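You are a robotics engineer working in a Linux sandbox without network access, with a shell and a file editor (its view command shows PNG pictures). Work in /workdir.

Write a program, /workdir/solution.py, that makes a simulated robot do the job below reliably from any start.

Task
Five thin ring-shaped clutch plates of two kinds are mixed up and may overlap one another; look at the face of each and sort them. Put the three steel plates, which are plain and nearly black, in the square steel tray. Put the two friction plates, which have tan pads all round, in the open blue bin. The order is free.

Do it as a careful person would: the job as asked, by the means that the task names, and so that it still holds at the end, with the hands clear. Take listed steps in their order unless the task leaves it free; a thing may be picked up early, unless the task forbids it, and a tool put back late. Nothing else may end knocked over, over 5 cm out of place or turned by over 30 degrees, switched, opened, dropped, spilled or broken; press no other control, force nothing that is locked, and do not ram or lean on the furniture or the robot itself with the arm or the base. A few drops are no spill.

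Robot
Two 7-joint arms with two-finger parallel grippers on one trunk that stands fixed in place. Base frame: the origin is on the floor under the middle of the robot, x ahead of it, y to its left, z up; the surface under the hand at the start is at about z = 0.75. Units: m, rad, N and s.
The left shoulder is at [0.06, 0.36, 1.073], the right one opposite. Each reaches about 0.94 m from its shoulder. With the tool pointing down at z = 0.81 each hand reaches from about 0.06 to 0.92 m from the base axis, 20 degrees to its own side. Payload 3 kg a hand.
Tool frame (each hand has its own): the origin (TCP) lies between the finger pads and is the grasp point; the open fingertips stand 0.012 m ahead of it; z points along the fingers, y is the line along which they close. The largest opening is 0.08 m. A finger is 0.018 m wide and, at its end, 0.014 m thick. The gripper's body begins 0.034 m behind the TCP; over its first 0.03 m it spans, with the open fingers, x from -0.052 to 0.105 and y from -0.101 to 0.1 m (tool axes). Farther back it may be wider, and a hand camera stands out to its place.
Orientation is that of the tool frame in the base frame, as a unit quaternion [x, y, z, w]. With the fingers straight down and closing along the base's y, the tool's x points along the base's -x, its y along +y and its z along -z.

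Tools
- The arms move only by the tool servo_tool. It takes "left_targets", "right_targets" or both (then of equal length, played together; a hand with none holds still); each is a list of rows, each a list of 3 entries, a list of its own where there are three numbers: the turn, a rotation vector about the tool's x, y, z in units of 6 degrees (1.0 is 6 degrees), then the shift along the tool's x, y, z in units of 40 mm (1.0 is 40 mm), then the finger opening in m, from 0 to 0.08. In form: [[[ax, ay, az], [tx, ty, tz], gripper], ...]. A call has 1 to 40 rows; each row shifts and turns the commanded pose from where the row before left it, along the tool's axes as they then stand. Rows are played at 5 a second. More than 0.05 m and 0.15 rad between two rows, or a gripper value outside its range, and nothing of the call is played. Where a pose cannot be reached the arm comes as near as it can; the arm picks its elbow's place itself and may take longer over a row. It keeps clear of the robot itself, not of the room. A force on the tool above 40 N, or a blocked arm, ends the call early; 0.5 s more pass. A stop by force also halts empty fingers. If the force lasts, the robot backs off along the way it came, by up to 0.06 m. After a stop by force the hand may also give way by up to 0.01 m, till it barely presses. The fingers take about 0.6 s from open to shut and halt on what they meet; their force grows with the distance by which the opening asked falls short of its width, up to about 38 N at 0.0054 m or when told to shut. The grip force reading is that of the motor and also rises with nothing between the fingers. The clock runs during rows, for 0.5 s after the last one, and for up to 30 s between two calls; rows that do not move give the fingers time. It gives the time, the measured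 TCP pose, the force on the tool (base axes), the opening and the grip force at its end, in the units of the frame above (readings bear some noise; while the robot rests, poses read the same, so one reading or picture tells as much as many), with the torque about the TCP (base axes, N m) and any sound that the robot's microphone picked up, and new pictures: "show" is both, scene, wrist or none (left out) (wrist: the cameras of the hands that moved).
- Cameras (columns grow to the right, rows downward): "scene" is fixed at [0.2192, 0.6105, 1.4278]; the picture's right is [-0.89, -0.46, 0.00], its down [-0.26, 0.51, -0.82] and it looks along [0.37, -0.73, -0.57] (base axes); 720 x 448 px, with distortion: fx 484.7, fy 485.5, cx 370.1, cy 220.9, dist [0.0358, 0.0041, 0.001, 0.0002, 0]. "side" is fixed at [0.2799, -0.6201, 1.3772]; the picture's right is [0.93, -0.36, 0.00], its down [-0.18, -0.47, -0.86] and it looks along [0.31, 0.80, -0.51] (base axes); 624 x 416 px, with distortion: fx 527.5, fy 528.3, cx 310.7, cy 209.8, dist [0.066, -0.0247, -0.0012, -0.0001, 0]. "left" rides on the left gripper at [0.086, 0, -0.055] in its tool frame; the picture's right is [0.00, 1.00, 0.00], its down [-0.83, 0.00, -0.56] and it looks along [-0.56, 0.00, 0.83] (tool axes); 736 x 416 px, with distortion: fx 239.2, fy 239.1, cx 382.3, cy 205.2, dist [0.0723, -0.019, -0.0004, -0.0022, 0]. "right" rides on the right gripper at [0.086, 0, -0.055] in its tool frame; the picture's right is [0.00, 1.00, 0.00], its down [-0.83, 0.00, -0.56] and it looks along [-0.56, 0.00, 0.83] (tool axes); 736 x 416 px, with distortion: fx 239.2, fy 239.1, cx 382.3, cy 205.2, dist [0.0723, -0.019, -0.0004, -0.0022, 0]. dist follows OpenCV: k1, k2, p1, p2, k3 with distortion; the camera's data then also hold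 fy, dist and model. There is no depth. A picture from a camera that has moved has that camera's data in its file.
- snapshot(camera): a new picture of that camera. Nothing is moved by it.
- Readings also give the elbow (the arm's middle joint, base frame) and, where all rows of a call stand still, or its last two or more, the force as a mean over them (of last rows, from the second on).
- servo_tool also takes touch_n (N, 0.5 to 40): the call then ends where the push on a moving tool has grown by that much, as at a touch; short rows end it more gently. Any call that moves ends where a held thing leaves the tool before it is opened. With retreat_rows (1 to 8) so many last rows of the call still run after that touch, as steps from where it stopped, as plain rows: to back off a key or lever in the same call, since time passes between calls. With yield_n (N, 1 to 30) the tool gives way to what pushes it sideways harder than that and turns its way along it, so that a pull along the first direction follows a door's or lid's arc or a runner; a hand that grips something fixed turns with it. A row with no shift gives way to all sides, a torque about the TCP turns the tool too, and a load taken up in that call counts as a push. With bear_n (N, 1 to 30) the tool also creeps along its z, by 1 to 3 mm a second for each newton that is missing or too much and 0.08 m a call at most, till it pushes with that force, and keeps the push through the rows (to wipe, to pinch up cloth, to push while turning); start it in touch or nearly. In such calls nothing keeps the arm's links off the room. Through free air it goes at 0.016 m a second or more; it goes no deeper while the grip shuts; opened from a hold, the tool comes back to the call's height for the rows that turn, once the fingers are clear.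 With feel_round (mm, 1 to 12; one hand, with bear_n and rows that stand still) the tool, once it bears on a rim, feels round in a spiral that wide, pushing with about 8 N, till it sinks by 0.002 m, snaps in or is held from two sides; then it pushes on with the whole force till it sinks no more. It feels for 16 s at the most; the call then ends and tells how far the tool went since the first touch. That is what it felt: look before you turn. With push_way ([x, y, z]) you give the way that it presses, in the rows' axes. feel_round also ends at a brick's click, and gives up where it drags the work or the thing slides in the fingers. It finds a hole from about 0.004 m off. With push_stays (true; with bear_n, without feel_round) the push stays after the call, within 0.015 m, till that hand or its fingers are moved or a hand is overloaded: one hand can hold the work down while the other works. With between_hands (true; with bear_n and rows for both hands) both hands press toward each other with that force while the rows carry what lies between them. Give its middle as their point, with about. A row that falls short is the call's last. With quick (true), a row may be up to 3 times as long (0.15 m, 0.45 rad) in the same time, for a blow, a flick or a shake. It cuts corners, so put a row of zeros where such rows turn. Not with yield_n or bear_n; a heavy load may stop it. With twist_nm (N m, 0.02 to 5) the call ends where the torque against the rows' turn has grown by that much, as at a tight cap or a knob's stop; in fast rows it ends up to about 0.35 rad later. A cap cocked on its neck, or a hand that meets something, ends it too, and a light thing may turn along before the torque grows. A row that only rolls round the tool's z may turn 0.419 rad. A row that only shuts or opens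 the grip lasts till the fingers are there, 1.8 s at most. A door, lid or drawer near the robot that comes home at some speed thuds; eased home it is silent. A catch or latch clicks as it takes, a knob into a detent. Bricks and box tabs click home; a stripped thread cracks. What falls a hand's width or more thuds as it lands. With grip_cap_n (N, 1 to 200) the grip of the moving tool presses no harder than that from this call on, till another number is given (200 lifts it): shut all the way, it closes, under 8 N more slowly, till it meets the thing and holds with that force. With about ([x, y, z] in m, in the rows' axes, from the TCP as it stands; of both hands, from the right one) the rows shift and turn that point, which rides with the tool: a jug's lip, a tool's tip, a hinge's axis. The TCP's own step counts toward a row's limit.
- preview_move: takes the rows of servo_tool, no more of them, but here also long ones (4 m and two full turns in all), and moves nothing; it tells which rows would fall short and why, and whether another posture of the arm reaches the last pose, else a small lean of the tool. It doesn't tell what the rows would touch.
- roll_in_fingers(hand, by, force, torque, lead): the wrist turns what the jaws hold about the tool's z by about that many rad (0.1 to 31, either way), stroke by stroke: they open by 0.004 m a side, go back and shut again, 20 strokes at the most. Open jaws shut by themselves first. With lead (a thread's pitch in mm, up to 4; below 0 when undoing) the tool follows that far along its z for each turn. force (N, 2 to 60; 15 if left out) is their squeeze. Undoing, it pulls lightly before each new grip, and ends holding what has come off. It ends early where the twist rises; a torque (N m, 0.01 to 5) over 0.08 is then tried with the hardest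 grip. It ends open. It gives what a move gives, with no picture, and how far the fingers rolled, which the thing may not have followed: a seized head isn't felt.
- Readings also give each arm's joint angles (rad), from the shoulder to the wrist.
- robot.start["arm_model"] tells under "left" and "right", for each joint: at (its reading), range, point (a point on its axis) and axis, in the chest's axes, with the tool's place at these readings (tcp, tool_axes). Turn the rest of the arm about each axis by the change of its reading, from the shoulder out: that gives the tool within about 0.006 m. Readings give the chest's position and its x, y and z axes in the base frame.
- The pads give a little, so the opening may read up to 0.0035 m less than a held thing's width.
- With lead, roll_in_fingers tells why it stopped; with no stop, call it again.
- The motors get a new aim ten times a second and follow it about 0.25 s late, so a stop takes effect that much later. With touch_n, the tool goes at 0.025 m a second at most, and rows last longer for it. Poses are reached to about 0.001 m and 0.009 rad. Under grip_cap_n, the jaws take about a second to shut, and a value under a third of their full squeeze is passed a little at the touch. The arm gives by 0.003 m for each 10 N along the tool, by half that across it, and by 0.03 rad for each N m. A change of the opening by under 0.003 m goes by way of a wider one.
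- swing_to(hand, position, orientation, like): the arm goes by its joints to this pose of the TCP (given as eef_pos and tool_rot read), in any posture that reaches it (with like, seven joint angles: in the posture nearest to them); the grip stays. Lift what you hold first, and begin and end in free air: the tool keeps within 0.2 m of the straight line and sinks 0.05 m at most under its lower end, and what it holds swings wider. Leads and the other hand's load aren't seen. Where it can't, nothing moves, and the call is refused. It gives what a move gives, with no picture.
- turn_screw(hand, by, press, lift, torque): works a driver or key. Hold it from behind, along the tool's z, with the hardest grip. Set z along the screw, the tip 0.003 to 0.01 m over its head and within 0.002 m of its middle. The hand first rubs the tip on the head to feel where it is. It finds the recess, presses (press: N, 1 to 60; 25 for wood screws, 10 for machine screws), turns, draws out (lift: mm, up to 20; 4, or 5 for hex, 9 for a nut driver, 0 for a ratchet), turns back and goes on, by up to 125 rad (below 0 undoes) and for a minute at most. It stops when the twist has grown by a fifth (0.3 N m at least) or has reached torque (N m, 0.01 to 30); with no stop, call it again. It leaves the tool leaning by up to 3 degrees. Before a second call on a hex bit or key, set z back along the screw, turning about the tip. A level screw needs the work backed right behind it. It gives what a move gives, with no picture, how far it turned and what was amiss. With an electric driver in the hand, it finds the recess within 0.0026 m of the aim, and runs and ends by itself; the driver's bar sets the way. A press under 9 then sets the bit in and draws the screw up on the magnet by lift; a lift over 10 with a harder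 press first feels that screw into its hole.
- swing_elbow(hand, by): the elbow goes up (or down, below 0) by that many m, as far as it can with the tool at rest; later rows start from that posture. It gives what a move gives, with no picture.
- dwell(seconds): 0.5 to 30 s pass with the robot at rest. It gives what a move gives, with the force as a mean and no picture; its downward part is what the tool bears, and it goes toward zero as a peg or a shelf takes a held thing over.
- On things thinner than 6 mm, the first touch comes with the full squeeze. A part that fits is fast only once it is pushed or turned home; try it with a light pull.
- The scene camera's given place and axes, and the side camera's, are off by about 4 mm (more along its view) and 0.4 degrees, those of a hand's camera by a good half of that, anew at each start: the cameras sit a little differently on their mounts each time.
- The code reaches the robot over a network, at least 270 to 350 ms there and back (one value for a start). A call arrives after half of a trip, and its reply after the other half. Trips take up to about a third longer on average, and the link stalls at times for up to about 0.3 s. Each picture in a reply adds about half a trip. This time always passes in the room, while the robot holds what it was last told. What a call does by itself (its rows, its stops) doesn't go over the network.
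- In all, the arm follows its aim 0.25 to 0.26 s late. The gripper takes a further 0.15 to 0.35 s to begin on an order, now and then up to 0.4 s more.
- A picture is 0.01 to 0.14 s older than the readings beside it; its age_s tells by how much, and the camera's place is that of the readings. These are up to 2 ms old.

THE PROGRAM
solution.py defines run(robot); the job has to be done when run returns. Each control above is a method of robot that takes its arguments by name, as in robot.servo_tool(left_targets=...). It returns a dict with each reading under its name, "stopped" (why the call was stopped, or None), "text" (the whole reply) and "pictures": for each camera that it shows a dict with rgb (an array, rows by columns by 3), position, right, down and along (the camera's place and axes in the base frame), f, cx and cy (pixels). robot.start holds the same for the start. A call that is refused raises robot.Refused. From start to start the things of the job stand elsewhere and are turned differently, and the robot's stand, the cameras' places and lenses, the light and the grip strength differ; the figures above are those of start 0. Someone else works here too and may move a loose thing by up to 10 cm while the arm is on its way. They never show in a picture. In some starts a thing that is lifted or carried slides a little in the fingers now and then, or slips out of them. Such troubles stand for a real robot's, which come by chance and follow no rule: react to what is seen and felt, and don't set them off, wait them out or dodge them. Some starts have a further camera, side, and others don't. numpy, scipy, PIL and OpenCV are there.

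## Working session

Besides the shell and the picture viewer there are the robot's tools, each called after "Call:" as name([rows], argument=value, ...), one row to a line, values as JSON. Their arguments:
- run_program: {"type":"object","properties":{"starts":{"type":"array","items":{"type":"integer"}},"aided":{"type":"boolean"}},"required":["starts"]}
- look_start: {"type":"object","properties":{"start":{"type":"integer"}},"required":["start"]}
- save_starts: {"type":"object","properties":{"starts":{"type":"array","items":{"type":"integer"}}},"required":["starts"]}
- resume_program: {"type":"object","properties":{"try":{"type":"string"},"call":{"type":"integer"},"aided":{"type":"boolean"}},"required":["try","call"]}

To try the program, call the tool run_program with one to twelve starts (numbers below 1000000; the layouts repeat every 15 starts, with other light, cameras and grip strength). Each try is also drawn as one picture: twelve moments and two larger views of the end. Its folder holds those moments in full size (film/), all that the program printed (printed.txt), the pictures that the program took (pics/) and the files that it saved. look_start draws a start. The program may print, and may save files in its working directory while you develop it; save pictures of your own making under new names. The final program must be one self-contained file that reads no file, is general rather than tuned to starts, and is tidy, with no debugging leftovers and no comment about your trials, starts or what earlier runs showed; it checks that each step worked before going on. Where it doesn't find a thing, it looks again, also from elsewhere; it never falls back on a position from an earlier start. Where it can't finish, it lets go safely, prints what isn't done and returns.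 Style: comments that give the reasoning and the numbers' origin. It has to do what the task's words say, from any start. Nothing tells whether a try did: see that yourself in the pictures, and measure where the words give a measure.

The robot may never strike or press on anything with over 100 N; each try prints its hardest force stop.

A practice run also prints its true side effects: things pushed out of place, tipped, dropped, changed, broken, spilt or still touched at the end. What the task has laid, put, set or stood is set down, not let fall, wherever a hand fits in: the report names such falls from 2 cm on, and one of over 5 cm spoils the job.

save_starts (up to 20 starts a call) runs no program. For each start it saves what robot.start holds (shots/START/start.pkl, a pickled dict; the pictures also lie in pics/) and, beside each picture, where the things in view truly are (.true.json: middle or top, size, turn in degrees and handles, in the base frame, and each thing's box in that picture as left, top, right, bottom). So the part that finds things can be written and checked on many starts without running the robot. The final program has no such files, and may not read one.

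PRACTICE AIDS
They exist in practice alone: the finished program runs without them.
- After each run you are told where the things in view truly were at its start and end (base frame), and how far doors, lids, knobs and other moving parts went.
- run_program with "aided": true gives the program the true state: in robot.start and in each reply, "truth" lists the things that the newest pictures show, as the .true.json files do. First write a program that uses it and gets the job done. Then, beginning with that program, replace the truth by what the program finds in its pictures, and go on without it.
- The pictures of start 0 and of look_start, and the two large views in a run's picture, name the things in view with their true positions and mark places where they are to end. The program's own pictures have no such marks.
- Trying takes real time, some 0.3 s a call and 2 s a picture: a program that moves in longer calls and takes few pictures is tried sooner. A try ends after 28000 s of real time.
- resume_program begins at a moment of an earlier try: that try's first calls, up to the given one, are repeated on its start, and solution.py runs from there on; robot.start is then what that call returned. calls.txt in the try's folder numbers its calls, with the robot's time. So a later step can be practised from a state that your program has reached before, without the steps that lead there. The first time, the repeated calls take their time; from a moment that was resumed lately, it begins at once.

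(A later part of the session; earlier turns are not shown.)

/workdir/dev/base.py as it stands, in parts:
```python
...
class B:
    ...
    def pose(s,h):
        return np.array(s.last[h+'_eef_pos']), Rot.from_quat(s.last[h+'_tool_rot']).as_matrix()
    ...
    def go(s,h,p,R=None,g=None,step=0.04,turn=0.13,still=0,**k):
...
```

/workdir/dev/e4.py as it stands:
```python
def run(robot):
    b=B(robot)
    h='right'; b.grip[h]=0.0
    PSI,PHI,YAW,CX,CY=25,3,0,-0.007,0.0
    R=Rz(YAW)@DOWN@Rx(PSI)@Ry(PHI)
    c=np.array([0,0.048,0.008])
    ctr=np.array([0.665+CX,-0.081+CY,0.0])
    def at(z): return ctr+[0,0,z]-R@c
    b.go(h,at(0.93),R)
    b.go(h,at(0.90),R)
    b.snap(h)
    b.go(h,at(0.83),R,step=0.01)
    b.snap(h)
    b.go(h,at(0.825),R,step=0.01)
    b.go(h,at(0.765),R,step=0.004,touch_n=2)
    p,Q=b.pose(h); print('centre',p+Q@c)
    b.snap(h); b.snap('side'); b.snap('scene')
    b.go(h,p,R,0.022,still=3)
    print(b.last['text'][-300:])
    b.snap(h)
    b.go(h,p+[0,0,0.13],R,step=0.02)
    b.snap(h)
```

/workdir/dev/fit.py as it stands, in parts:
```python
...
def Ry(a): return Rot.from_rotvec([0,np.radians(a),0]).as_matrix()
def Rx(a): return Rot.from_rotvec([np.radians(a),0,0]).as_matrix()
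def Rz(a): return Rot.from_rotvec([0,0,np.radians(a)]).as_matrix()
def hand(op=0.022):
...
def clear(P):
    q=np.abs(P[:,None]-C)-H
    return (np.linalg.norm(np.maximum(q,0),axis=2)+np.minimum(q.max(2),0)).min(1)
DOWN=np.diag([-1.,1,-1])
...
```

Call:
resume_program(try="003_start0", call=49, aided=true)

```text
start 0: the program ran to its end; ended at 76 s after 14 calls; force stops 0; side effects: steel plate was dropped, not set down; steel clutch plate was let fall 6 cm into its place; worn friction plate was let fall 2 cm into its place; picture: runs/005_start0/film.png
truly, at the start (base frame, m): steel clutch plate middle [0.499, -0.06, 0.754], turned -90.0 degrees; steel soaking tray middle [0.662, 0.175, 0.77], turned -7.0 degrees; worn friction plate middle [0.499, -0.01, 0.754], turned -90.0 degrees; parts bin middle [0.665, -0.081, 0.812], turned 0.0 degrees; steel clutch plate middle [0.499, 0.04, 0.754], turned -90.0 degrees; worn friction plate middle [0.499, 0.09, 0.753], turned -90.0 degrees; steel clutch plate middle [0.499, 0.14, 0.751], turned -90.0 degrees; wire brush middle [0.515, -0.37, 0.77], turned 88.0 degrees; blue plastic scraper middle [0.624, -0.344, 0.761], turned 85.0 degrees; low round stool middle [0.816, 0.453, 0.833], turned -90.0 degrees
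truly, at the end (base frame, m): steel clutch plate middle [0.66, 0.175, 0.755], turned -88.0 degrees; steel soaking tray middle [0.662, 0.175, 0.77], turned -7.0 degrees; worn friction plate middle [0.658, -0.085, 0.755], turned -91.0 degrees; parts bin middle [0.665, -0.082, 0.812], turned 0.0 degrees; steel clutch plate middle [0.499, 0.04, 0.754], turned -90.0 degrees; worn friction plate middle [0.499, 0.09, 0.753], turned -90.0 degrees; steel clutch plate middle [0.499, 0.14, 0.751], turned -90.0 degrees; oil spinner cup middle [0.835, -0.056, 0.76], turned -90.0 degrees; used clutch spring middle [0.838, -0.007, 0.762], turned -123.0 degrees; used clutch spring middle [0.848, 0.009, 0.762], turned -123.0 degrees; clutch lifter plate middle [0.882, -0.034, 0.774], turned -112.0 degrees; blue plastic scraper middle [0.624, -0.344, 0.761], turned 85.0 degrees; used clutch spring middle [0.858, 0.025, 0.762], turned -123.0 degrees; black side panel middle [0.903, -0.049, 0.762], turned -90.0 degrees; wire brush middle [0.515, -0.37, 0.77], turned 88.0 degrees; primary drive gear middle [0.889, -0.021, 0.76], turned -90.0 degrees
go right t=60.8 to [ 0.6584 -0.1211  0.9575] at [ 0.6582 -0.1229  0.9584] err [-0.2 -1.8  0.9] rot [ 0.53 -0.23  0.34] F [0.3, 0.2, -0.4] T [-0.01, 0.03, 0.02] w 0.0104 f 37.8 stop None
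go right t=61.9 to [ 0.6584 -0.1211  0.9275] at [ 0.6597 -0.1201  0.9279] err [1.3 1.  0.4] rot [-0.14  0.3  -0.5 ] F [-0.2, -0.3, 1.4] T [-0.06, -0.01, 0.02] w 0.0104 f 38.2 stop None
go right t=64.8 to [ 0.6584 -0.1211  0.8575] at [ 0.6577 -0.1206  0.8563] err [-0.7  0.5 -1.2] rot [ 0.19 -0.22 -0.14] F [0.7, -0.6, -0.7] T [0.01, -0.03, 0.02] w 0.0104 f 37.4 stop None
go right t=66.4 to [ 0.6584 -0.1211  0.8525] at [ 0.6583 -0.1215  0.8532] err [-0.1 -0.4  0.7] rot [-0.16  0.08  0.13] F [-0.5, 1.5, -0.5] T [-0.04, -0.02, 0.01] w 0.0104 f 37.6 stop None
go right t=70.0 to [ 0.6584 -0.1211  0.7925] at [ 0.658  -0.1208  0.807 ] err [-0.4  0.3 14.5] rot [-0.27  0.08  0.13] F [0.2, 0.0, -0.4] T [-0.01, 0.01, 0.06] w 0.0104 f 37.9 stop stopped in row 14 (right hand): the force on the tool changed by as much as was asked; the commanded pose now lies on the row's line, as far along as the tool got
centre [ 0.65769147 -0.08054703  0.77965767]
go right t=73.0 to [ 0.658  -0.1208  0.807 ] at [ 0.6585 -0.1214  0.8074] err [ 0.5 -0.6  0.4] rot [ 0.17 -0.01  0.28] F [-0.3, 0.0, 1.2] T [0.03, 0.03, -0.01] w 0.0225 f 0.1 stop None
ight_finger_force: 0.1
right_joint angles: [0.452, 0.784, 0.017, 1.581, -0.429, 1.077, 0.745]
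right_elbow: [0.3133, -0.2344, 1.2388]
right joints allow a turn about the tool's z of: [1.92, -4.712]
chest position: [-0.0, -0.0001, 1.0729]
chest axes: [[1.0, 0.0, 0.0], [0.0, 1.0, 0.0], [0.0, 0.0, 1.0]]
go right t=75.8 to [ 0.658  -0.1208  0.937 ] at [ 0.6573 -0.1208  0.9367] err [-0.7  0.  -0.3] rot [ 0.19 -0.13 -0.28] F [0.3, -0.6, 0.3] T [-0.01, -0.04, -0.03] w 0.0225 f 0.1 stop None
```

```bash
cd /workdir; sed -i 's/PSI,PHI,YAW,CX,CY=25,3,0,-0.007,0.0/PSI,PHI,YAW,CX,CY=36,2,0,-0.006,-0.02/' dev/e4.py; cat dev/base.py dev/e4.py > solution.py
```

```text
(no output)
```

Call:
resume_program(try="003_start0", call=49, aided=true)

```text
start 0: the program ran to its end; ended at 76 s after 14 calls; force stops 0; side effects: steel plate was dropped, not set down; steel clutch plate was let fall 6 cm into its place; picture: runs/006_start0/film.png
truly, at the start (base frame, m): steel clutch plate middle [0.499, -0.06, 0.754], turned -90.0 degrees; steel soaking tray middle [0.662, 0.175, 0.77], turned -7.0 degrees; worn friction plate middle [0.499, -0.01, 0.754], turned -90.0 degrees; parts bin middle [0.665, -0.081, 0.812], turned 0.0 degrees; steel clutch plate middle [0.499, 0.04, 0.754], turned -90.0 degrees; worn friction plate middle [0.499, 0.09, 0.753], turned -90.0 degrees; steel clutch plate middle [0.499, 0.14, 0.751], turned -90.0 degrees; wire brush middle [0.515, -0.37, 0.77], turned 88.0 degrees; blue plastic scraper middle [0.624, -0.344, 0.761], turned 85.0 degrees; low round stool middle [0.816, 0.453, 0.833], turned -90.0 degrees
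truly, at the end (base frame, m): steel clutch plate middle [0.66, 0.175, 0.755], turned -88.0 degrees; steel soaking tray middle [0.662, 0.175, 0.77], turned -7.0 degrees; worn friction plate middle [0.658, -0.106, 0.755], turned -92.0 degrees; parts bin middle [0.665, -0.082, 0.812], turned 0.0 degrees; steel clutch plate middle [0.499, 0.04, 0.754], turned -90.0 degrees; worn friction plate middle [0.499, 0.09, 0.753], turned -90.0 degrees; steel clutch plate middle [0.499, 0.14, 0.751], turned -90.0 degrees; oil spinner cup middle [0.835, -0.056, 0.76], turned -90.0 degrees; used clutch spring middle [0.838, -0.007, 0.762], turned -123.0 degrees; blue plastic scraper middle [0.624, -0.344, 0.761], turned 85.0 degrees; wire brush middle [0.515, -0.37, 0.77], turned 88.0 degrees; clutch lifter plate middle [0.882, -0.034, 0.774], turned -112.0 degrees; used clutch spring middle [0.848, 0.009, 0.762], turned -123.0 degrees; black side panel middle [0.903, -0.049, 0.762], turned -90.0 degrees; used clutch spring middle [0.858, 0.025, 0.762], turned -123.0 degrees; primary drive gear middle [0.889, -0.021, 0.76], turned -90.0 degrees
go right t=61.0 to [ 0.6593 -0.1351  0.9647] at [ 0.6589 -0.1368  0.9658] err [-0.4 -1.7  1.1] rot [ 0.25 -0.19  0.02] F [0.3, 0.2, -0.1] T [0.02, 0.02, 0.02] w 0.0104 f 37.8 stop None
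go right t=62.1 to [ 0.6593 -0.1351  0.9347] at [ 0.6604 -0.1339  0.9343] err [ 1.1  1.2 -0.4] rot [ 0.15  0.14 -0.09] F [-0.5, -0.3, 0.6] T [-0.08, -0.01, 0.03] w 0.0104 f 38.2 stop None
go right t=64.8 to [ 0.6593 -0.1351  0.8647] at [ 0.6589 -0.135   0.8652] err [-0.4  0.1  0.5] rot [-0.   -0.15  0.12] F [0.8, -0.6, -0.4] T [0.02, -0.01, 0.01] w 0.0104 f 37.4 stop None
go right t=66.3 to [ 0.6593 -0.1351  0.8597] at [ 0.659  -0.1351  0.8597] err [-0.3  0.   0. ] rot [ 0.11 -0.01  0.2 ] F [-0.2, 1.2, -0.3] T [-0.02, -0.01, -0.01] w 0.0104 f 37.6 stop None
go right t=69.5 to [ 0.6593 -0.1351  0.7997] at [ 0.6587 -0.135   0.8203] err [-0.6  0.1 20.6] rot [ 0.11 -0.01  0.2 ] F [0.2, -0.1, -0.5] T [-0.01, 0.01, 0.06] w 0.0105 f 37.9 stop stopped in row 12 (right hand): the force on the tool changed by as much as was asked; the commanded pose now lies on the row's line, as far along as the tool got
centre [ 0.65858483 -0.10093424  0.78555074]
go right t=72.5 to [ 0.6587 -0.135   0.8203] at [ 0.6591 -0.1348  0.8203] err [0.4 0.2 0. ] rot [-0.21  0.14 -0.46] F [0.6, 0.7, 0.4] T [-0.01, -0.02, 0.01] w 0.0225 f 0.0 stop None
ight_finger_force: 0.0
right_joint angles: [0.51, 0.808, -0.017, 1.522, -0.541, 1.229, 0.796]
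right_elbow: [0.3095, -0.2198, 1.2335]
right joints allow a turn about the tool's z of: [1.92, -4.538]
chest position: [-0.0, -0.0001, 1.0729]
chest axes: [[1.0, 0.0, 0.0], [0.0, 1.0, 0.0], [0.0, 0.0, 1.0]]
go right t=75.2 to [ 0.6587 -0.135   0.9503] at [ 0.6576 -0.1361  0.9499] err [-1.1 -1.1 -0.4] rot [0.11 0.17 0.02] F [0.0, -0.5, 1.0] T [0.02, -0.01, -0.01] w 0.0225 f 0.1 stop None
```

```bash
cd /workdir; cat > dev/fit2.py <<'E'
from fit import *
import sys
HP=hand(0.02)
for alpha in (0,-3):
  a=np.linspace(0,2*np.pi,48,endpoint=False)
  RP=(np.c_[0.057*np.cos(a),0.048+0.057*np.sin(a),0*a])@Rx(alpha).T+[0,0,0.012]; c=RP.mean(0)
  for psi in (30,35,40,45):
    def ev(x,full=False):
        R=Rz(x[2])@DOWN@Rx(psi)@Ry(x[3]); r=(RP-c)@R.T; z=0.0035-r[:,2].min()
        t=np.array([x[0]/1000,x[1]/1000,z])-R@c
        P=HP@R.T+t; P=P[P[:,2]<0.15]; Q=RP@R.T+t
        ch=min(clear(P+[0,0,d]).min() for d in (0,0.015,0.03,0.05)); cr=clear(Q).min()
        return (ch*1000,cr*1000,z*1000-5) if full else -min(ch,cr)*1000
    best=[]
    for x0 in ([-5,-20,0,0],[-5,-20,-10,-3],[-5,-20,10,-3],[-7,-20,5,13]):
        x=np.array(x0,float)
        r=minimize(ev,x,method='Nelder-Mead',options=dict(maxfev=160,initial_simplex=np.vstack([x,x+np.diag([2,8,5,2])])))
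        best.append((r.fun,r.x))
    for f,x in sorted(best,key=lambda b:b[0])[:2]: print(alpha,psi,x.round(1),np.round(ev(x,True),1))
E
cd dev; timeout 500 python3 fit2.py
```

```text
0 30 [ -6.2 -27.8  -0.    2.1] [ 4.8  4.8 27. ]
0 30 [ -6.2 -17.8   0.1   2. ] [ 4.8  4.8 27. ]
0 35 [ -4.6 -23.6   4.6  -0.5] [ 6.6  6.6 31.2]
0 35 [ -4.6 -48.4   4.3  -0.4] [ 6.6  6.6 31.2]
0 40 [ -4.1 -50.6  15.5  -2.9] [ 8.4  8.4 35.1]
0 40 [ -4.  -23.   14.7  -2.8] [ 8.4  8.4 35.1]
0 45 [ -2.7 -44.4  14.6  -3.1] [ 9.9  9.9 38.8]
0 45 [ -2.7 -53.5  14.6  -3.1] [ 9.9  9.9 38.8]
-3 30 [-8.2 -6.3 -0.   5. ] [ 3.   3.  24.7]
-3 30 [ -8.2 -17.2   0.    5. ] [ 3.   3.  24.7]
-3 35 [ -6.6 -26.    6.8   2.4] [ 4.5  4.5 28.7]
-3 35 [ -6.6 -24.7   5.6   2.6] [ 4.5  4.5 28.7]
-3 40 [ -5.4 -26.5  13.2   0.5] [ 6.2  6.2 32.8]
-3 40 [ -5.3 -23.8  13.    0.5] [ 6.2  6.2 32.8]
-3 45 [ -4.4 -55.2  17.9  -0.2] [ 7.9  7.9 36.6]
-3 45 [ -4.4 -54.6  17.9  -0.2] [ 7.9  7.9 36.6]
```

```bash
cd /workdir; cat > dev/e5.py <<'E'
def run(robot):
    b=B(robot)
    known={}
    def look(cam,tag):
        r=robot.snapshot(camera=cam); T=r['truth']
        T=T['things'] if isinstance(T,dict) else T
        pickle.dump({'pic':r['pictures'][cam],'cam':cam,'last':{k:v for k,v in b.last.items() if k!='pictures'},'truth':T},open(f'v{b.n:02d}_{tag}_{cam}.pkl','wb')); b.n+=1
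        print('LOOK',tag,b.last['clock'],[(t['name'].split()[-2][:5],t['centre'],t['yaw'],t['tilt']) for t in sorted(T,key=lambda t:t['centre'][1]) if t['name'] in ('steel clutch plate','worn friction plate','parts bin','steel soaking tray')])
        for t in T:
            if t['name'] in ('parts bin','steel soaking tray'): known[t['name']]=t
        return T
    def rings(T): return sorted([t for t in T if t['name'] in ('steel clutch plate','worn friction plate') and t['centre'][2]<0.77 and t['centre'][2]>0.7
         and all(np.linalg.norm(np.subtract(t['centre'],k['centre'])[:2])>0.075 for k in known.values())],key=lambda t:t['centre'][1])
    park={'left':[0.5,0.42,1.12],'right':[0.5,-0.42,1.12]}
    b.go('left',[0.55,0.2,1.12],DOWN@Ry(8)); b.go('right',[0.55,-0.2,1.12],DOWN@Ry(8))
    T=look('left','survey'); T=look('right','survey'); rs=rings(T)
    look('scene','survey')
    cur=None
    for k in range(7):
        if not rs: break
        t=rs[0]; steel='steel' in t['name']; h='left' if steel else 'right'; o='right' if steel else 'left'
        if cur!=h: b.go(o,park[o],DOWN); cur=h
        c=np.array(t['centre'])
        b.go(h,[c[0]+0.03,c[1]+0.02,0.96],DOWN@Ry(20),0.08)
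        rs=rings(look(h,'mid'))
        if not rs: break
        t=rs[0]
        if ('steel' in t['name'])!=steel: continue
        c=np.array(t['centre'])
        b.go(h,[c[0],c[1]-0.047,0.83],DOWN,0.03)
        rs=rings(look(h,'hover')); t=min(rs,key=lambda t:np.linalg.norm(np.subtract(t['centre'],c))); c=np.array(t['centre'])
        b.go(h,[c[0],c[1]-0.047,0.785],DOWN,0.026)
        rs2=rings(look(h,'low')); t=min(rs2,key=lambda t:np.linalg.norm(np.subtract(t['centre'],c)))
        if np.linalg.norm(np.subtract(t['centre'],c))>0.004: 
            b.go(h,[c[0],c[1]-0.047,0.96]); continue
        b.go(h,[c[0],c[1]-0.047,0.77],DOWN)
        b.go(h,[c[0],c[1]-0.047,0.755],DOWN,step=0.002,touch_n=3)
        b.grip[h]=0.0
        b.last=robot.servo_tool(**{h+'_targets':[[[0,0,0],[0,0,0],0.0]]},show='none')
        p,_=b.pose(h)
        b.go(h,p+[0,0,0.02],DOWN,step=0.01)
        look(h,'held')
        Bn=np.array(known['parts bin']['centre'])
        if steel:
            Tr=np.array(known['steel soaking tray']['centre'])
            b.go(h,p+[0.015,0,0.075],DOWN,step=0.02)
            b.go(h,[p[0]+0.015,max(Bn[1]+0.19,Tr[1]-0.03),0.86],DOWN,step=0.025)
            look(h,'via')
            Tr=np.array(known['steel soaking tray']['centre'])
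            R=Rz(-25)@DOWN
            tp=Tr+R@[0,-0.03,0]
            b.go(h,[tp[0],tp[1],0.87],R,step=0.025)
            look(h,'overtray')
            Tr=np.array(known['steel soaking tray']['centre']); tp=Tr+R@[0,-0.03,0]
            b.go(h,[tp[0],tp[1],0.82],R,step=0.02)
            b.go(h,[tp[0],tp[1],0.755],R,step=0.004,touch_n=3)
            p,_=b.pose(h)
            b.go(h,p,R,0.022,still=3)
            b.go(h,[p[0],p[1],0.96],R,step=0.025)
            b.go(h,[p[0],p[1],0.96],R@Ry(15),0.08)
            look(h,'aftertray')
        else:
            b.go(h,p+[0.015,0,0.15],DOWN,step=0.025)
            look(h,'via')
            Bn=np.array(known['parts bin']['centre'])
            b.go(h,[Bn[0]-0.005,Bn[1]-0.06,0.94],DOWN,step=0.025)
            look(h,'overbin')
            Bn=np.array(known['parts bin']['centre']); yaw=known['parts bin']['yaw']
            R=Rz(yaw)@DOWN@Rx(38)@Ry(0)
            cc=np.array([0,0.048,0.008])
            def at(z): return np.array([Bn[0],Bn[1],z])+Rz(yaw)@[-0.005,-0.025,0]-R@cc
            b.go(h,at(0.90),R,step=0.025)
            look(h,'tilted')
            b.go(h,at(0.84),R,step=0.015)
            look(h,'inbin')
            b.go(h,at(0.77),R,step=0.004,touch_n=2.5)
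            p,Q=b.pose(h); print('centre',p+Q@cc)
            b.go(h,p,R,0.02,still=3)
            b.go(h,p+[0,0,0.16],R,step=0.02)
            b.go(h,[Bn[0],Bn[1],0.98],DOWN@Ry(15),0.08)
            look(h,'afterbin')
        rs=rs[1:] if len(rs)>1 else rs
    b.go('left',[0.55,0.3,1.12],DOWN@Ry(8)); b.go('right',[0.55,-0.2,1.12],DOWN@Ry(8));b.go('left',[0.55,0.2,1.12],DOWN@Ry(8))
    look('left','end'); look('right','end')
    print(robot.preview_move(right_targets=[[[0,0,0],[-3,15,6],0.08],[[0,0,0],[-1,3,0],0.08]]))
E
cat dev/base.py dev/e5.py > solution.py
```

```text
(no output)
```

Call:
run_program(starts=[0,1,2,3,4,5], aided=true)

```text
start 0: the program ran to its end; ended at 196 s after 132 calls; force stops 0; side effects: worn friction plate was let fall 3 cm into its place; worn friction plate was let fall 3 cm into its place; picture: runs/007_start0/film.png
truly, at the start (base frame, m): steel clutch plate middle [0.499, -0.06, 0.754], turned -90.0 degrees; steel soaking tray middle [0.662, 0.175, 0.77], turned -7.0 degrees; worn friction plate middle [0.499, -0.01, 0.754], turned -90.0 degrees; parts bin middle [0.665, -0.081, 0.812], turned 0.0 degrees; steel clutch plate middle [0.499, 0.04, 0.754], turned -90.0 degrees; worn friction plate middle [0.499, 0.09, 0.753], turned -90.0 degrees; steel clutch plate middle [0.499, 0.14, 0.751], turned -90.0 degrees; wire brush middle [0.515, -0.37, 0.77], turned 88.0 degrees; blue plastic scraper middle [0.624, -0.344, 0.761], turned 85.0 degrees; low round stool middle [0.816, 0.453, 0.833], turned -90.0 degrees
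truly, at the end (base frame, m): steel clutch plate middle [0.666, 0.191, 0.755], turned -114.0 degrees; steel soaking tray middle [0.662, 0.175, 0.77], turned -7.0 degrees; worn friction plate middle [0.658, -0.111, 0.755], turned -85.0 degrees; parts bin middle [0.665, -0.081, 0.812], turned 0.0 degrees; steel clutch plate middle [0.67, 0.189, 0.757], turned -113.0 degrees; worn friction plate middle [0.661, -0.108, 0.758], turned -89.0 degrees; steel clutch plate middle [0.667, 0.19, 0.759], turned -114.0 degrees; wire brush middle [0.515, -0.37, 0.77], turned 88.0 degrees; blue plastic scraper middle [0.624, -0.344, 0.761], turned 85.0 degrees
6] F [0.6, 0.3, -0.6] T [0.01, -0.02, 0.01] w 0.08 f 0.0 stop None
LOOK end 195.0 [('frict', [0.658, -0.111, 0.755], -85.0, 0), ('frict', [0.661, -0.108, 0.758], -89.0, 0), ('parts', [0.665, -0.081, 0.812], 0.0, 0), ('soaki', [0.662, 0.175, 0.77], -7.0, 0), ('clutc', [0.67, 0.189, 0.757], -113.0, 0), ('clutc', [0.667, 0.19, 0.759], -114.0, 0), ('clutc', [0.666, 0.191, 0.755], -114.0, 0)]
LOOK end 195.0 [('frict', [0.658, -0.111, 0.755], -85.0, 0), ('frict', [0.661, -0.108, 0.758], -89.0, 0), ('parts', [0.665, -0.081, 0.812], 0.0, 0), ('soaki', [0.662, 0.175, 0.77], -7.0, 0), ('clutc', [0.67, 0.189, 0.757], -113.0, 0), ('clutc', [0.667, 0.19, 0.759], -114.0, 0), ('clutc', [0.666, 0.191, 0.755], -114.0, 0)]
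{'stopped': None, 'text': 'right hand would fall short: row 1, 2 (row 1: the arm would meet the other arm; short by 0.368 m and 0.0 rad; no clear posture reaches the last pose from here)', 'right hand would fall short': 'row 1, 2 (row 1: the arm would meet the other arm; short by 0.368 m and 0.0 rad; no clear posture reaches the last pose from here)', 'truth': [{'name': 'steel clutch plate', 'centre': [0.666, 0.191, 0.755], 'size': [0.107, 0.107, 0.002], 'yaw': -114.0, 'tilt': 0, 'foot_top_z': [0.754, 0.756]}, {'name': 'steel soaking tray', 'centre': [0.662, 0.175, 0.77], 'size': [0.17, 0.17, 0.04], 'yaw': -7.0, 'tilt': 0, 'foot_top_z': [0.75, 0.79]}, {'name': 'worn friction plate', 'centre': [0.658, -0.111, 0.755], 'size': [0.109, 0.109, 0.003], 'yaw': -85.0, 'tilt': 0, 'foot_top_z': [0.754, 0.757]}, {'name': 'parts bin', 'centre': [0.665, -0.081, 0.812], 'size': [0.15, 0.235, 0.125], 'yaw': 0.0, 'tilt': 0, 'foot_top_z': [0.75, 0.875], 'handles': [[0.665, -0.196, 0.815]]}, {'name': 'steel clutch plate', 'centre': [0.67, 0.189, 0.757], 'size': [0.107, 0.107, 0.002], 'yaw': -113.0, 'tilt': 0, 'foot_top_z': [0.756, 0.758]}, {'name': 'worn friction plate', 'centre': [0.661, -0.108, 0.758], 'size': [0.109, 0.109, 0.003], 'yaw': -89.0, 'tilt': 0, 'foot_top_z': [0.757, 0.76]}, {'name': 'steel clutch plate', 'centre': [0.667, 0.19, 0.759], 'size': [0.107, 0.107, 0.002], 'yaw': -114.0, 'tilt': 0, 'foot_top_z': [0.758, 0.76]}, {'name': 'wire brush', 'centre': [0.515, -0.37, 0.77], 'size': [0.266, 0.03, 0.04], 'yaw': 88.0, 'tilt': 0, 'foot_top_z': [0.75, 0.79], 'handles': [[0.512, -0.446, 0.783]]}, {'name': 'blue plastic scraper', 'centre': [0.624, -0.344, 0.761], 'size': [0.178, 0.032, 0.022], 'yaw': 85.0, 'tilt': 0, 'foot_top_z': [0.75, 0.772]}], 'pictures': {}}

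start 1: the program ran to its end; ended at 203 s after 132 calls; force stops 0; side effects: worn friction plate was let fall 2 cm into its place; worn friction plate was let fall 2 cm into its place; picture: runs/007_start1/film.png
truly, at the start (base frame, m): steel clutch plate middle [0.499, -0.16, 0.754], turned -90.0 degrees; steel soaking tray middle [0.687, 0.078, 0.77], turned -180.0 degrees; worn friction plate middle [0.499, -0.11, 0.754], turned -90.0 degrees; parts bin middle [0.665, -0.181, 0.812], turned 0.0 degrees; steel clutch plate middle [0.499, -0.06, 0.754], turned -90.0 degrees; worn friction plate middle [0.499, -0.01, 0.753], turned -90.0 degrees; steel clutch plate middle [0.499, 0.04, 0.751], turned -90.0 degrees; wire brush middle [0.515, -0.47, 0.77], turned 88.0 degrees; blue plastic scraper middle [0.624, -0.444, 0.761], turned 85.0 degrees
truly, at the end (base frame, m): steel clutch plate middle [0.695, 0.095, 0.755], turned -113.0 degrees; steel soaking tray middle [0.688, 0.08, 0.77], turned -180.0 degrees; worn friction plate middle [0.65, -0.229, 0.755], turned -71.0 degrees; parts bin middle [0.665, -0.181, 0.812], turned 0.0 degrees; steel clutch plate middle [0.697, 0.094, 0.757], turned -120.0 degrees; worn friction plate middle [0.66, -0.207, 0.758], turned -91.0 degrees; steel clutch plate middle [0.695, 0.096, 0.759], turned -113.0 degrees; wire brush middle [0.515, -0.47, 0.77], turned 88.0 degrees; low round stool middle [0.816, 0.353, 0.833], turned -90.0 degrees
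] F [-0.6, 0.5, -0.5] T [-0.05, -0.03, -0.02] w 0.08 f 0.0 stop None
LOOK end 201.9 [('frict', [0.65, -0.229, 0.755], -71.0, 0), ('frict', [0.66, -0.207, 0.758], -91.0, 0), ('parts', [0.665, -0.181, 0.812], 0.0, 0), ('soaki', [0.688, 0.08, 0.77], -180.0, 0), ('clutc', [0.697, 0.094, 0.757], -120.0, 0), ('clutc', [0.695, 0.095, 0.755], -113.0, 0), ('clutc', [0.695, 0.096, 0.759], -113.0, 0)]
LOOK end 201.9 [('frict', [0.65, -0.229, 0.755], -71.0, 0), ('frict', [0.66, -0.207, 0.758], -91.0, 0), ('parts', [0.665, -0.181, 0.812], 0.0, 0), ('soaki', [0.688, 0.08, 0.77], -180.0, 0), ('clutc', [0.697, 0.094, 0.757], -120.0, 0), ('clutc', [0.695, 0.095, 0.755], -113.0, 0), ('clutc', [0.695, 0.096, 0.759], -113.0, 0)]
{'stopped': None, 'text': 'right hand would fall short: row 1, 2 (row 1: the arm would meet the other arm; short by 0.359 m and 0.0 rad; no clear posture reaches the last pose from here)', 'right hand would fall short': 'row 1, 2 (row 1: the arm would meet the other arm; short by 0.359 m and 0.0 rad; no clear posture reaches the last pose from here)', 'truth': [{'name': 'steel clutch plate', 'centre': [0.695, 0.095, 0.755], 'size': [0.107, 0.107, 0.002], 'yaw': -113.0, 'tilt': 0, 'foot_top_z': [0.754, 0.756]}, {'name': 'steel soaking tray', 'centre': [0.688, 0.08, 0.77], 'size': [0.17, 0.17, 0.04], 'yaw': -180.0, 'tilt': 0, 'foot_top_z': [0.75, 0.79]}, {'name': 'worn friction plate', 'centre': [0.65, -0.229, 0.755], 'size': [0.109, 0.109, 0.003], 'yaw': -71.0, 'tilt': 0, 'foot_top_z': [0.754, 0.757]}, {'name': 'parts bin', 'centre': [0.665, -0.181, 0.812], 'size': [0.15, 0.235, 0.125], 'yaw': 0.0, 'tilt': 0, 'foot_top_z': [0.75, 0.875], 'handles': [[0.665, -0.296, 0.815]]}, {'name': 'steel clutch plate', 'centre': [0.697, 0.094, 0.757], 'size': [0.107, 0.107, 0.002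], 'yaw': -120.0, 'tilt': 0, 'foot_top_z': [0.756, 0.758]}, {'name': 'worn friction plate', 'centre': [0.66, -0.207, 0.758], 'size': [0.109, 0.109, 0.003], 'yaw': -91.0, 'tilt': 0, 'foot_top_z': [0.757, 0.76]}, {'name': 'steel clutch plate', 'centre': [0.695, 0.096, 0.759], 'size': [0.107, 0.107, 0.002], 'yaw': -113.0, 'tilt': 0, 'foot_top_z': [0.758, 0.76]}, {'name': 'wire brush', 'centre': [0.515, -0.47, 0.77], 'size': [0.266, 0.03, 0.04], 'yaw': 88.0, 'tilt': 0, 'foot_top_z': [0.75, 0.79], 'handles': [[0.512, -0.546, 0.783]]}, {'name': 'low round stool', 'centre': [0.816, 0.353, 0.833], 'size': [0.214, 0.214, 0.167], 'yaw': -90.0, 'tilt': 0, 'foot_top_z': [0.75, 0.917]}], 'pictures': {}}

start 2: the program ran to its end; ended at 265 s after 174 calls; force stops 1, the hardest at 40 N; side effects: steel plate was dropped, not set down; steel plate was dropped, not set down; steel clutch plate was let fall 8 cm into its place; steel clutch plate was let fall 10 cm into its place; picture: runs/007_start2/film.png
truly, at the start (base frame, m): steel clutch plate middle [0.499, -0.11, 0.754], turned -90.0 degrees; steel soaking tray middle [0.72, 0.167, 0.77], turned -97.0 degrees; worn friction plate middle [0.499, -0.06, 0.754], turned -90.0 degrees; parts bin middle [0.665, -0.131, 0.812], turned 0.0 degrees; steel clutch plate middle [0.499, -0.01, 0.754], turned -90.0 degrees; worn friction plate middle [0.499, 0.04, 0.753], turned -90.0 degrees; steel clutch plate middle [0.499, 0.09, 0.751], turned -90.0 degrees; wire brush middle [0.515, -0.42, 0.77], turned 88.0 degrees; blue plastic scraper middle [0.624, -0.394, 0.761], turned 85.0 degrees
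truly, at the end (base frame, m): steel clutch plate middle [0.745, 0.194, 0.755], turned -116.0 degrees; steel soaking tray middle [0.721, 0.168, 0.77], turned -97.0 degrees; worn friction plate middle [0.651, -0.172, 0.755], turned -58.0 degrees; parts bin middle [0.665, -0.131, 0.812], turned 0.0 degrees; steel clutch plate middle [0.751, 0.192, 0.757], turned -147.0 degrees; worn friction plate middle [0.653, -0.169, 0.758], turned -80.0 degrees; steel clutch plate middle [0.53, 0.109, 0.751], turned -148.0 degrees; wire brush middle [0.515, -0.42, 0.77], turned 88.0 degrees; blue plastic scraper middle [0.624, -0.394, 0.761], turned 85.0 degrees; low round stool middle [0.815, 0.403, 0.833], turned -90.0 degrees
 0.758], -80.0, 0), ('parts', [0.665, -0.131, 0.812], 0.0, 0), ('clutc', [0.53, 0.109, 0.751], -148.0, 0), ('soaki', [0.721, 0.168, 0.77], -97.0, 0), ('clutc', [0.751, 0.192, 0.757], -147.0, 0), ('clutc', [0.745, 0.194, 0.755], -116.0, 0)]
LOOK end 263.3 [('frict', [0.651, -0.172, 0.755], -58.0, 0), ('frict', [0.653, -0.169, 0.758], -80.0, 0), ('parts', [0.665, -0.131, 0.812], 0.0, 0), ('clutc', [0.53, 0.109, 0.751], -148.0, 0), ('soaki', [0.721, 0.168, 0.77], -97.0, 0), ('clutc', [0.751, 0.192, 0.757], -147.0, 0), ('clutc', [0.745, 0.194, 0.755], -116.0, 0)]
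{'stopped': None, 'text': 'right hand would fall short: row 1, 2 (row 1: the arm would meet the other arm; short by 0.374 m and 0.0 rad; no clear posture reaches the last pose from here)', 'right hand would fall short': 'row 1, 2 (row 1: the arm would meet the other arm; short by 0.374 m and 0.0 rad; no clear posture reaches the last pose from here)', 'truth': [{'name': 'steel clutch plate', 'centre': [0.745, 0.194, 0.755], 'size': [0.107, 0.107, 0.002], 'yaw': -116.0, 'tilt': 0, 'foot_top_z': [0.754, 0.756]}, {'name': 'steel soaking tray', 'centre': [0.721, 0.168, 0.77], 'size': [0.17, 0.17, 0.04], 'yaw': -97.0, 'tilt': 0, 'foot_top_z': [0.75, 0.79]}, {'name': 'worn friction plate', 'centre': [0.651, -0.172, 0.755], 'size': [0.109, 0.109, 0.003], 'yaw': -58.0, 'tilt': 0, 'foot_top_z': [0.754, 0.757]}, {'name': 'parts bin', 'centre': [0.665, -0.131, 0.812], 'size': [0.15, 0.235, 0.125], 'yaw': 0.0, 'tilt': 0, 'foot_top_z': [0.75, 0.875], 'handles': [[0.665, -0.246, 0.815]]}, {'name': 'steel clutch plate', 'centre': [0.751, 0.192, 0.757], 'size': [0.107, 0.107, 0.002], 'yaw': -147.0, 'tilt': 0, 'foot_top_z': [0.756, 0.758]}, {'name': 'worn friction plate', 'centre': [0.653, -0.169, 0.758], 'size': [0.109, 0.109, 0.003], 'yaw': -80.0, 'tilt': 0, 'foot_top_z': [0.757, 0.76]}, {'name': 'steel clutch plate', 'centre': [0.53, 0.109, 0.751], 'size': [0.107, 0.107, 0.002], 'yaw': -148.0, 'tilt': 0, 'foot_top_z': [0.75, 0.752]}, {'name': 'wire brush', 'centre': [0.515, -0.42, 0.77], 'size': [0.266, 0.03, 0.04], 'yaw': 88.0, 'tilt': 0, 'foot_top_z': [0.75, 0.79], 'handles': [[0.512, -0.496, 0.783]]}, {'name': 'blue plastic scraper', 'centre': [0.624, -0.394, 0.761], 'size': [0.178, 0.032, 0.022], 'yaw': 85.0, 'tilt': 0, 'foot_top_z': [0.75, 0.772]}, {'name': 'low round stool', 'centre':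 [0.815, 0.403, 0.833], 'size': [0.214, 0.214, 0.167], 'yaw': -90.0, 'tilt': 0, 'foot_top_z': [0.75, 0.917]}], 'pictures': {}}

start 3: the program ran to its end; ended at 196 s after 132 calls; force stops 0; side effects: none; picture: runs/007_start3/film.png
truly, at the start (base frame, m): steel clutch plate middle [0.549, -0.06, 0.754], turned -90.0 degrees; steel soaking tray middle [0.618, 0.316, 0.77], turned 140.0 degrees; worn friction plate middle [0.549, -0.01, 0.754], turned -90.0 degrees; parts bin middle [0.715, -0.081, 0.812], turned 0.0 degrees; steel clutch plate middle [0.549, 0.04, 0.754], turned -90.0 degrees; worn friction plate middle [0.549, 0.09, 0.753], turned -90.0 degrees; steel clutch plate middle [0.549, 0.14, 0.751], turned -90.0 degrees; wire brush middle [0.565, -0.37, 0.77], turned 88.0 degrees
truly, at the end (base frame, m): steel clutch plate middle [0.625, 0.334, 0.755], turned -113.0 degrees; steel soaking tray middle [0.619, 0.316, 0.77], turned 140.0 degrees; worn friction plate middle [0.722, -0.132, 0.755], turned -169.0 degrees; parts bin middle [0.715, -0.081, 0.812], turned 0.0 degrees; steel clutch plate middle [0.622, 0.332, 0.757], turned -114.0 degrees; worn friction plate middle [0.708, -0.11, 0.758], turned -88.0 degrees; steel clutch plate middle [0.626, 0.33, 0.759], turned -113.0 degrees; wire brush middle [0.565, -0.37, 0.77], turned 88.0 degrees; blue plastic scraper middle [0.674, -0.344, 0.761], turned 85.0 degrees
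 [0.7, 0.6, 0.1] T [-0.01, -0.02, 0.02] w 0.08 f 0.0 stop None
LOOK end 194.8 [('frict', [0.722, -0.132, 0.755], -169.0, 0), ('frict', [0.708, -0.11, 0.758], -88.0, 0), ('parts', [0.715, -0.081, 0.812], 0.0, 0), ('soaki', [0.619, 0.316, 0.77], 140.0, 0), ('clutc', [0.626, 0.33, 0.759], -113.0, 0), ('clutc', [0.622, 0.332, 0.757], -114.0, 0), ('clutc', [0.625, 0.334, 0.755], -113.0, 0)]
LOOK end 194.8 [('frict', [0.722, -0.132, 0.755], -169.0, 0), ('frict', [0.708, -0.11, 0.758], -88.0, 0), ('parts', [0.715, -0.081, 0.812], 0.0, 0), ('soaki', [0.619, 0.316, 0.77], 140.0, 0), ('clutc', [0.626, 0.33, 0.759], -113.0, 0), ('clutc', [0.622, 0.332, 0.757], -114.0, 0), ('clutc', [0.625, 0.334, 0.755], -113.0, 0)]
{'stopped': None, 'text': 'right hand would fall short: row 1, 2 (row 1: the arm would meet the other arm; short by 0.36 m and 0.0 rad; no clear posture reaches the last pose from here)', 'right hand would fall short': 'row 1, 2 (row 1: the arm would meet the other arm; short by 0.36 m and 0.0 rad; no clear posture reaches the last pose from here)', 'truth': [{'name': 'steel clutch plate', 'centre': [0.625, 0.334, 0.755], 'size': [0.107, 0.107, 0.002], 'yaw': -113.0, 'tilt': 0, 'foot_top_z': [0.754, 0.756]}, {'name': 'steel soaking tray', 'centre': [0.619, 0.316, 0.77], 'size': [0.17, 0.17, 0.04], 'yaw': 140.0, 'tilt': 0, 'foot_top_z': [0.75, 0.79]}, {'name': 'worn friction plate', 'centre': [0.722, -0.132, 0.755], 'size': [0.109, 0.109, 0.003], 'yaw': -169.0, 'tilt': 0, 'foot_top_z': [0.754, 0.757]}, {'name': 'parts bin', 'centre': [0.715, -0.081, 0.812], 'size': [0.15, 0.235, 0.125], 'yaw': 0.0, 'tilt': 0, 'foot_top_z': [0.75, 0.875], 'handles': [[0.715, -0.196, 0.815]]}, {'name': 'steel clutch plate', 'centre': [0.622, 0.332, 0.757], 'size': [0.107, 0.107, 0.002], 'yaw':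 -114.0, 'tilt': 0, 'foot_top_z': [0.756, 0.758]}, {'name': 'worn friction plate', 'centre': [0.708, -0.11, 0.758], 'size': [0.109, 0.109, 0.003], 'yaw': -88.0, 'tilt': 0, 'foot_top_z': [0.757, 0.76]}, {'name': 'steel clutch plate', 'centre': [0.626, 0.33, 0.759], 'size': [0.107, 0.107, 0.002], 'yaw': -113.0, 'tilt': 0, 'foot_top_z': [0.758, 0.76]}, {'name': 'wire brush', 'centre': [0.565, -0.37, 0.77], 'size': [0.266, 0.03, 0.04], 'yaw': 88.0, 'tilt': 0, 'foot_top_z': [0.75, 0.79], 'handles': [[0.562, -0.446, 0.783]]}, {'name': 'blue plastic scraper', 'centre': [0.674, -0.344, 0.761], 'size': [0.178, 0.032, 0.022], 'yaw': 85.0, 'tilt': 0, 'foot_top_z': [0.75, 0.772]}], 'pictures': {}}

start 4: the program ran to its end; ended at 239 s after 154 calls; force stops 0; side effects: steel plate was dropped, not set down; steel clutch plate was let fall 11 cm into its place; picture: runs/007_start4/film.png
truly, at the start (base frame, m): steel clutch plate middle [0.499, -0.06, 0.754], turned -90.0 degrees; steel soaking tray middle [0.716, 0.198, 0.77], turned 19.0 degrees; worn friction plate middle [0.499, -0.01, 0.754], turned -90.0 degrees; parts bin middle [0.665, -0.081, 0.812], turned 0.0 degrees; steel clutch plate middle [0.499, 0.04, 0.754], turned -90.0 degrees; worn friction plate middle [0.499, 0.09, 0.753], turned -90.0 degrees; steel clutch plate middle [0.499, 0.14, 0.751], turned -90.0 degrees; wire brush middle [0.515, -0.37, 0.77], turned 88.0 degrees; blue plastic scraper middle [0.624, -0.344, 0.761], turned 85.0 degrees
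truly, at the end (base frame, m): steel clutch plate middle [0.737, 0.244, 0.755], turned -105.0 degrees; steel soaking tray middle [0.72, 0.206, 0.77], turned 20.0 degrees; worn friction plate middle [0.655, -0.124, 0.755], turned -78.0 degrees; parts bin middle [0.665, -0.081, 0.812], turned 0.0 degrees; steel clutch plate middle [0.725, 0.222, 0.757], turned -113.0 degrees; worn friction plate middle [0.655, -0.121, 0.758], turned -77.0 degrees; steel clutch plate middle [0.727, 0.228, 0.759], turned -100.0 degrees; wire brush middle [0.515, -0.37, 0.77], turned 88.0 degrees; blue plastic scraper middle [0.624, -0.344, 0.761], turned 85.0 degrees
F [0.3, 0.9, -0.6] T [0.0, 0.0, -0.02] w 0.0799 f 0.1 stop None
LOOK end 237.5 [('frict', [0.655, -0.124, 0.755], -78.0, 0), ('frict', [0.655, -0.121, 0.758], -77.0, 0), ('parts', [0.665, -0.081, 0.812], 0.0, 0), ('soaki', [0.72, 0.206, 0.77], 20.0, 0), ('clutc', [0.725, 0.222, 0.757], -113.0, 0), ('clutc', [0.727, 0.228, 0.759], -100.0, 0), ('clutc', [0.737, 0.244, 0.755], -105.0, 0)]
LOOK end 237.5 [('frict', [0.655, -0.124, 0.755], -78.0, 0), ('frict', [0.655, -0.121, 0.758], -77.0, 0), ('parts', [0.665, -0.081, 0.812], 0.0, 0), ('soaki', [0.72, 0.206, 0.77], 20.0, 0), ('clutc', [0.725, 0.222, 0.757], -113.0, 0), ('clutc', [0.727, 0.228, 0.759], -100.0, 0), ('clutc', [0.737, 0.244, 0.755], -105.0, 0)]
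{'stopped': None, 'text': 'right hand would fall short: row 1, 2 (row 1: the arm would meet the other arm; short by 0.357 m and 0.0 rad; no clear posture reaches the last pose from here)', 'right hand would fall short': 'row 1, 2 (row 1: the arm would meet the other arm; short by 0.357 m and 0.0 rad; no clear posture reaches the last pose from here)', 'truth': [{'name': 'steel clutch plate', 'centre': [0.737, 0.244, 0.755], 'size': [0.107, 0.107, 0.002], 'yaw': -105.0, 'tilt': 0, 'foot_top_z': [0.754, 0.756]}, {'name': 'steel soaking tray', 'centre': [0.72, 0.206, 0.77], 'size': [0.17, 0.17, 0.04], 'yaw': 20.0, 'tilt': 0, 'foot_top_z': [0.75, 0.79]}, {'name': 'worn friction plate', 'centre': [0.655, -0.124, 0.755], 'size': [0.109, 0.109, 0.003], 'yaw': -78.0, 'tilt': 0, 'foot_top_z': [0.754, 0.757]}, {'name': 'parts bin', 'centre': [0.665, -0.081, 0.812], 'size': [0.15, 0.235, 0.125], 'yaw': 0.0, 'tilt': 0, 'foot_top_z': [0.75, 0.875], 'handles': [[0.665, -0.196, 0.815]]}, {'name': 'steel clutch plate', 'centre': [0.725, 0.222, 0.757], 'size': [0.107, 0.107, 0.002], 'yaw': -113.0, 'tilt': 0, 'foot_top_z': [0.756, 0.758]}, {'name': 'worn friction plate', 'centre': [0.655, -0.121, 0.758], 'size': [0.109, 0.109, 0.003], 'yaw': -77.0, 'tilt': 0, 'foot_top_z': [0.757, 0.76]}, {'name': 'steel clutch plate', 'centre': [0.727, 0.228, 0.759], 'size': [0.107, 0.107, 0.002], 'yaw': -100.0, 'tilt': 0, 'foot_top_z': [0.758, 0.76]}, {'name': 'wire brush', 'centre': [0.515, -0.37, 0.77], 'size': [0.266, 0.03, 0.04], 'yaw': 88.0, 'tilt': 0, 'foot_top_z': [0.75, 0.79], 'handles': [[0.512, -0.446, 0.783]]}, {'name': 'blue plastic scraper', 'centre': [0.624, -0.344, 0.761], 'size': [0.178, 0.032, 0.022], 'yaw': 85.0, 'tilt': 0, 'foot_top_z': [0.75, 0.772]}], 'pictures': {}}

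start 5: the program ran to its end; ended at 198 s after 132 calls; force stops 1, the hardest at 40 N; side effects: worn friction plate was let fall 3 cm into its place; picture: runs/007_start5/film.png
truly, at the start (base frame, m): steel clutch plate middle [0.499, -0.06, 0.754], turned -90.0 degrees; steel soaking tray middle [0.574, 0.3, 0.77], turned 14.0 degrees; worn friction plate middle [0.499, -0.01, 0.754], turned -90.0 degrees; parts bin middle [0.665, -0.081, 0.812], turned 0.0 degrees; steel clutch plate middle [0.499, 0.04, 0.754], turned -90.0 degrees; worn friction plate middle [0.499, 0.09, 0.753], turned -90.0 degrees; steel clutch plate middle [0.499, 0.14, 0.751], turned -90.0 degrees
truly, at the end (base frame, m): steel clutch plate middle [0.579, 0.316, 0.755], turned -113.0 degrees; steel soaking tray middle [0.574, 0.3, 0.77], turned 14.0 degrees; worn friction plate middle [0.66, -0.109, 0.755], turned -90.0 degrees; parts bin middle [0.665, -0.081, 0.812], turned 0.0 degrees; steel clutch plate middle [0.582, 0.315, 0.757], turned -113.0 degrees; worn friction plate middle [0.661, -0.107, 0.758], turned -91.0 degrees; steel clutch plate middle [0.581, 0.315, 0.759], turned -113.0 degrees; wire brush middle [0.515, -0.37, 0.77], turned 88.0 degrees; blue plastic scraper middle [0.624, -0.344, 0.761], turned 85.0 degrees
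 -0.24] F [-0.5, 0.7, 0.6] T [-0.03, 0.0, -0.04] w 0.08 f 0.2 stop None
LOOK end 196.6 [('frict', [0.66, -0.109, 0.755], -90.0, 0), ('frict', [0.661, -0.107, 0.758], -91.0, 0), ('parts', [0.665, -0.081, 0.812], 0.0, 0), ('soaki', [0.574, 0.3, 0.77], 14.0, 0), ('clutc', [0.582, 0.315, 0.757], -113.0, 0), ('clutc', [0.581, 0.315, 0.759], -113.0, 0), ('clutc', [0.579, 0.316, 0.755], -113.0, 0)]
LOOK end 196.6 [('frict', [0.66, -0.109, 0.755], -90.0, 0), ('frict', [0.661, -0.107, 0.758], -91.0, 0), ('parts', [0.665, -0.081, 0.812], 0.0, 0), ('soaki', [0.574, 0.3, 0.77], 14.0, 0), ('clutc', [0.582, 0.315, 0.757], -113.0, 0), ('clutc', [0.581, 0.315, 0.759], -113.0, 0), ('clutc', [0.579, 0.316, 0.755], -113.0, 0)]
{'stopped': None, 'text': 'right hand would fall short: row 1, 2 (row 1: the arm would meet the other arm; short by 0.36 m and 0.0 rad; no clear posture reaches the last pose from here)', 'right hand would fall short': 'row 1, 2 (row 1: the arm would meet the other arm; short by 0.36 m and 0.0 rad; no clear posture reaches the last pose from here)', 'truth': [{'name': 'steel clutch plate', 'centre': [0.579, 0.316, 0.755], 'size': [0.107, 0.107, 0.002], 'yaw': -113.0, 'tilt': 0, 'foot_top_z': [0.754, 0.756]}, {'name': 'steel soaking tray', 'centre': [0.574, 0.3, 0.77], 'size': [0.17, 0.17, 0.04], 'yaw': 14.0, 'tilt': 0, 'foot_top_z': [0.75, 0.79]}, {'name': 'worn friction plate', 'centre': [0.66, -0.109, 0.755], 'size': [0.109, 0.109, 0.003], 'yaw': -90.0, 'tilt': 0, 'foot_top_z': [0.754, 0.757]}, {'name': 'parts bin', 'centre': [0.665, -0.081, 0.812], 'size': [0.15, 0.235, 0.125], 'yaw': 0.0, 'tilt': 0, 'foot_top_z': [0.75, 0.875], 'handles': [[0.665, -0.196, 0.815]]}, {'name': 'steel clutch plate', 'centre': [0.582, 0.315, 0.757], 'size': [0.107, 0.107, 0.002], 'yaw':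 -113.0, 'tilt': 0, 'foot_top_z': [0.756, 0.758]}, {'name': 'worn friction plate', 'centre': [0.661, -0.107, 0.758], 'size': [0.109, 0.109, 0.003], 'yaw': -91.0, 'tilt': 0, 'foot_top_z': [0.757, 0.76]}, {'name': 'steel clutch plate', 'centre': [0.581, 0.315, 0.759], 'size': [0.107, 0.107, 0.002], 'yaw': -113.0, 'tilt': 0, 'foot_top_z': [0.758, 0.76]}, {'name': 'wire brush', 'centre': [0.515, -0.37, 0.77], 'size': [0.266, 0.03, 0.04], 'yaw': 88.0, 'tilt': 0, 'foot_top_z': [0.75, 0.79], 'handles': [[0.512, -0.446, 0.783]]}, {'name': 'blue plastic scraper', 'centre': [0.624, -0.344, 0.761], 'size': [0.178, 0.032, 0.022], 'yaw': 85.0, 'tilt': 0, 'foot_top_z': [0.75, 0.772]}], 'pictures': {}}
```

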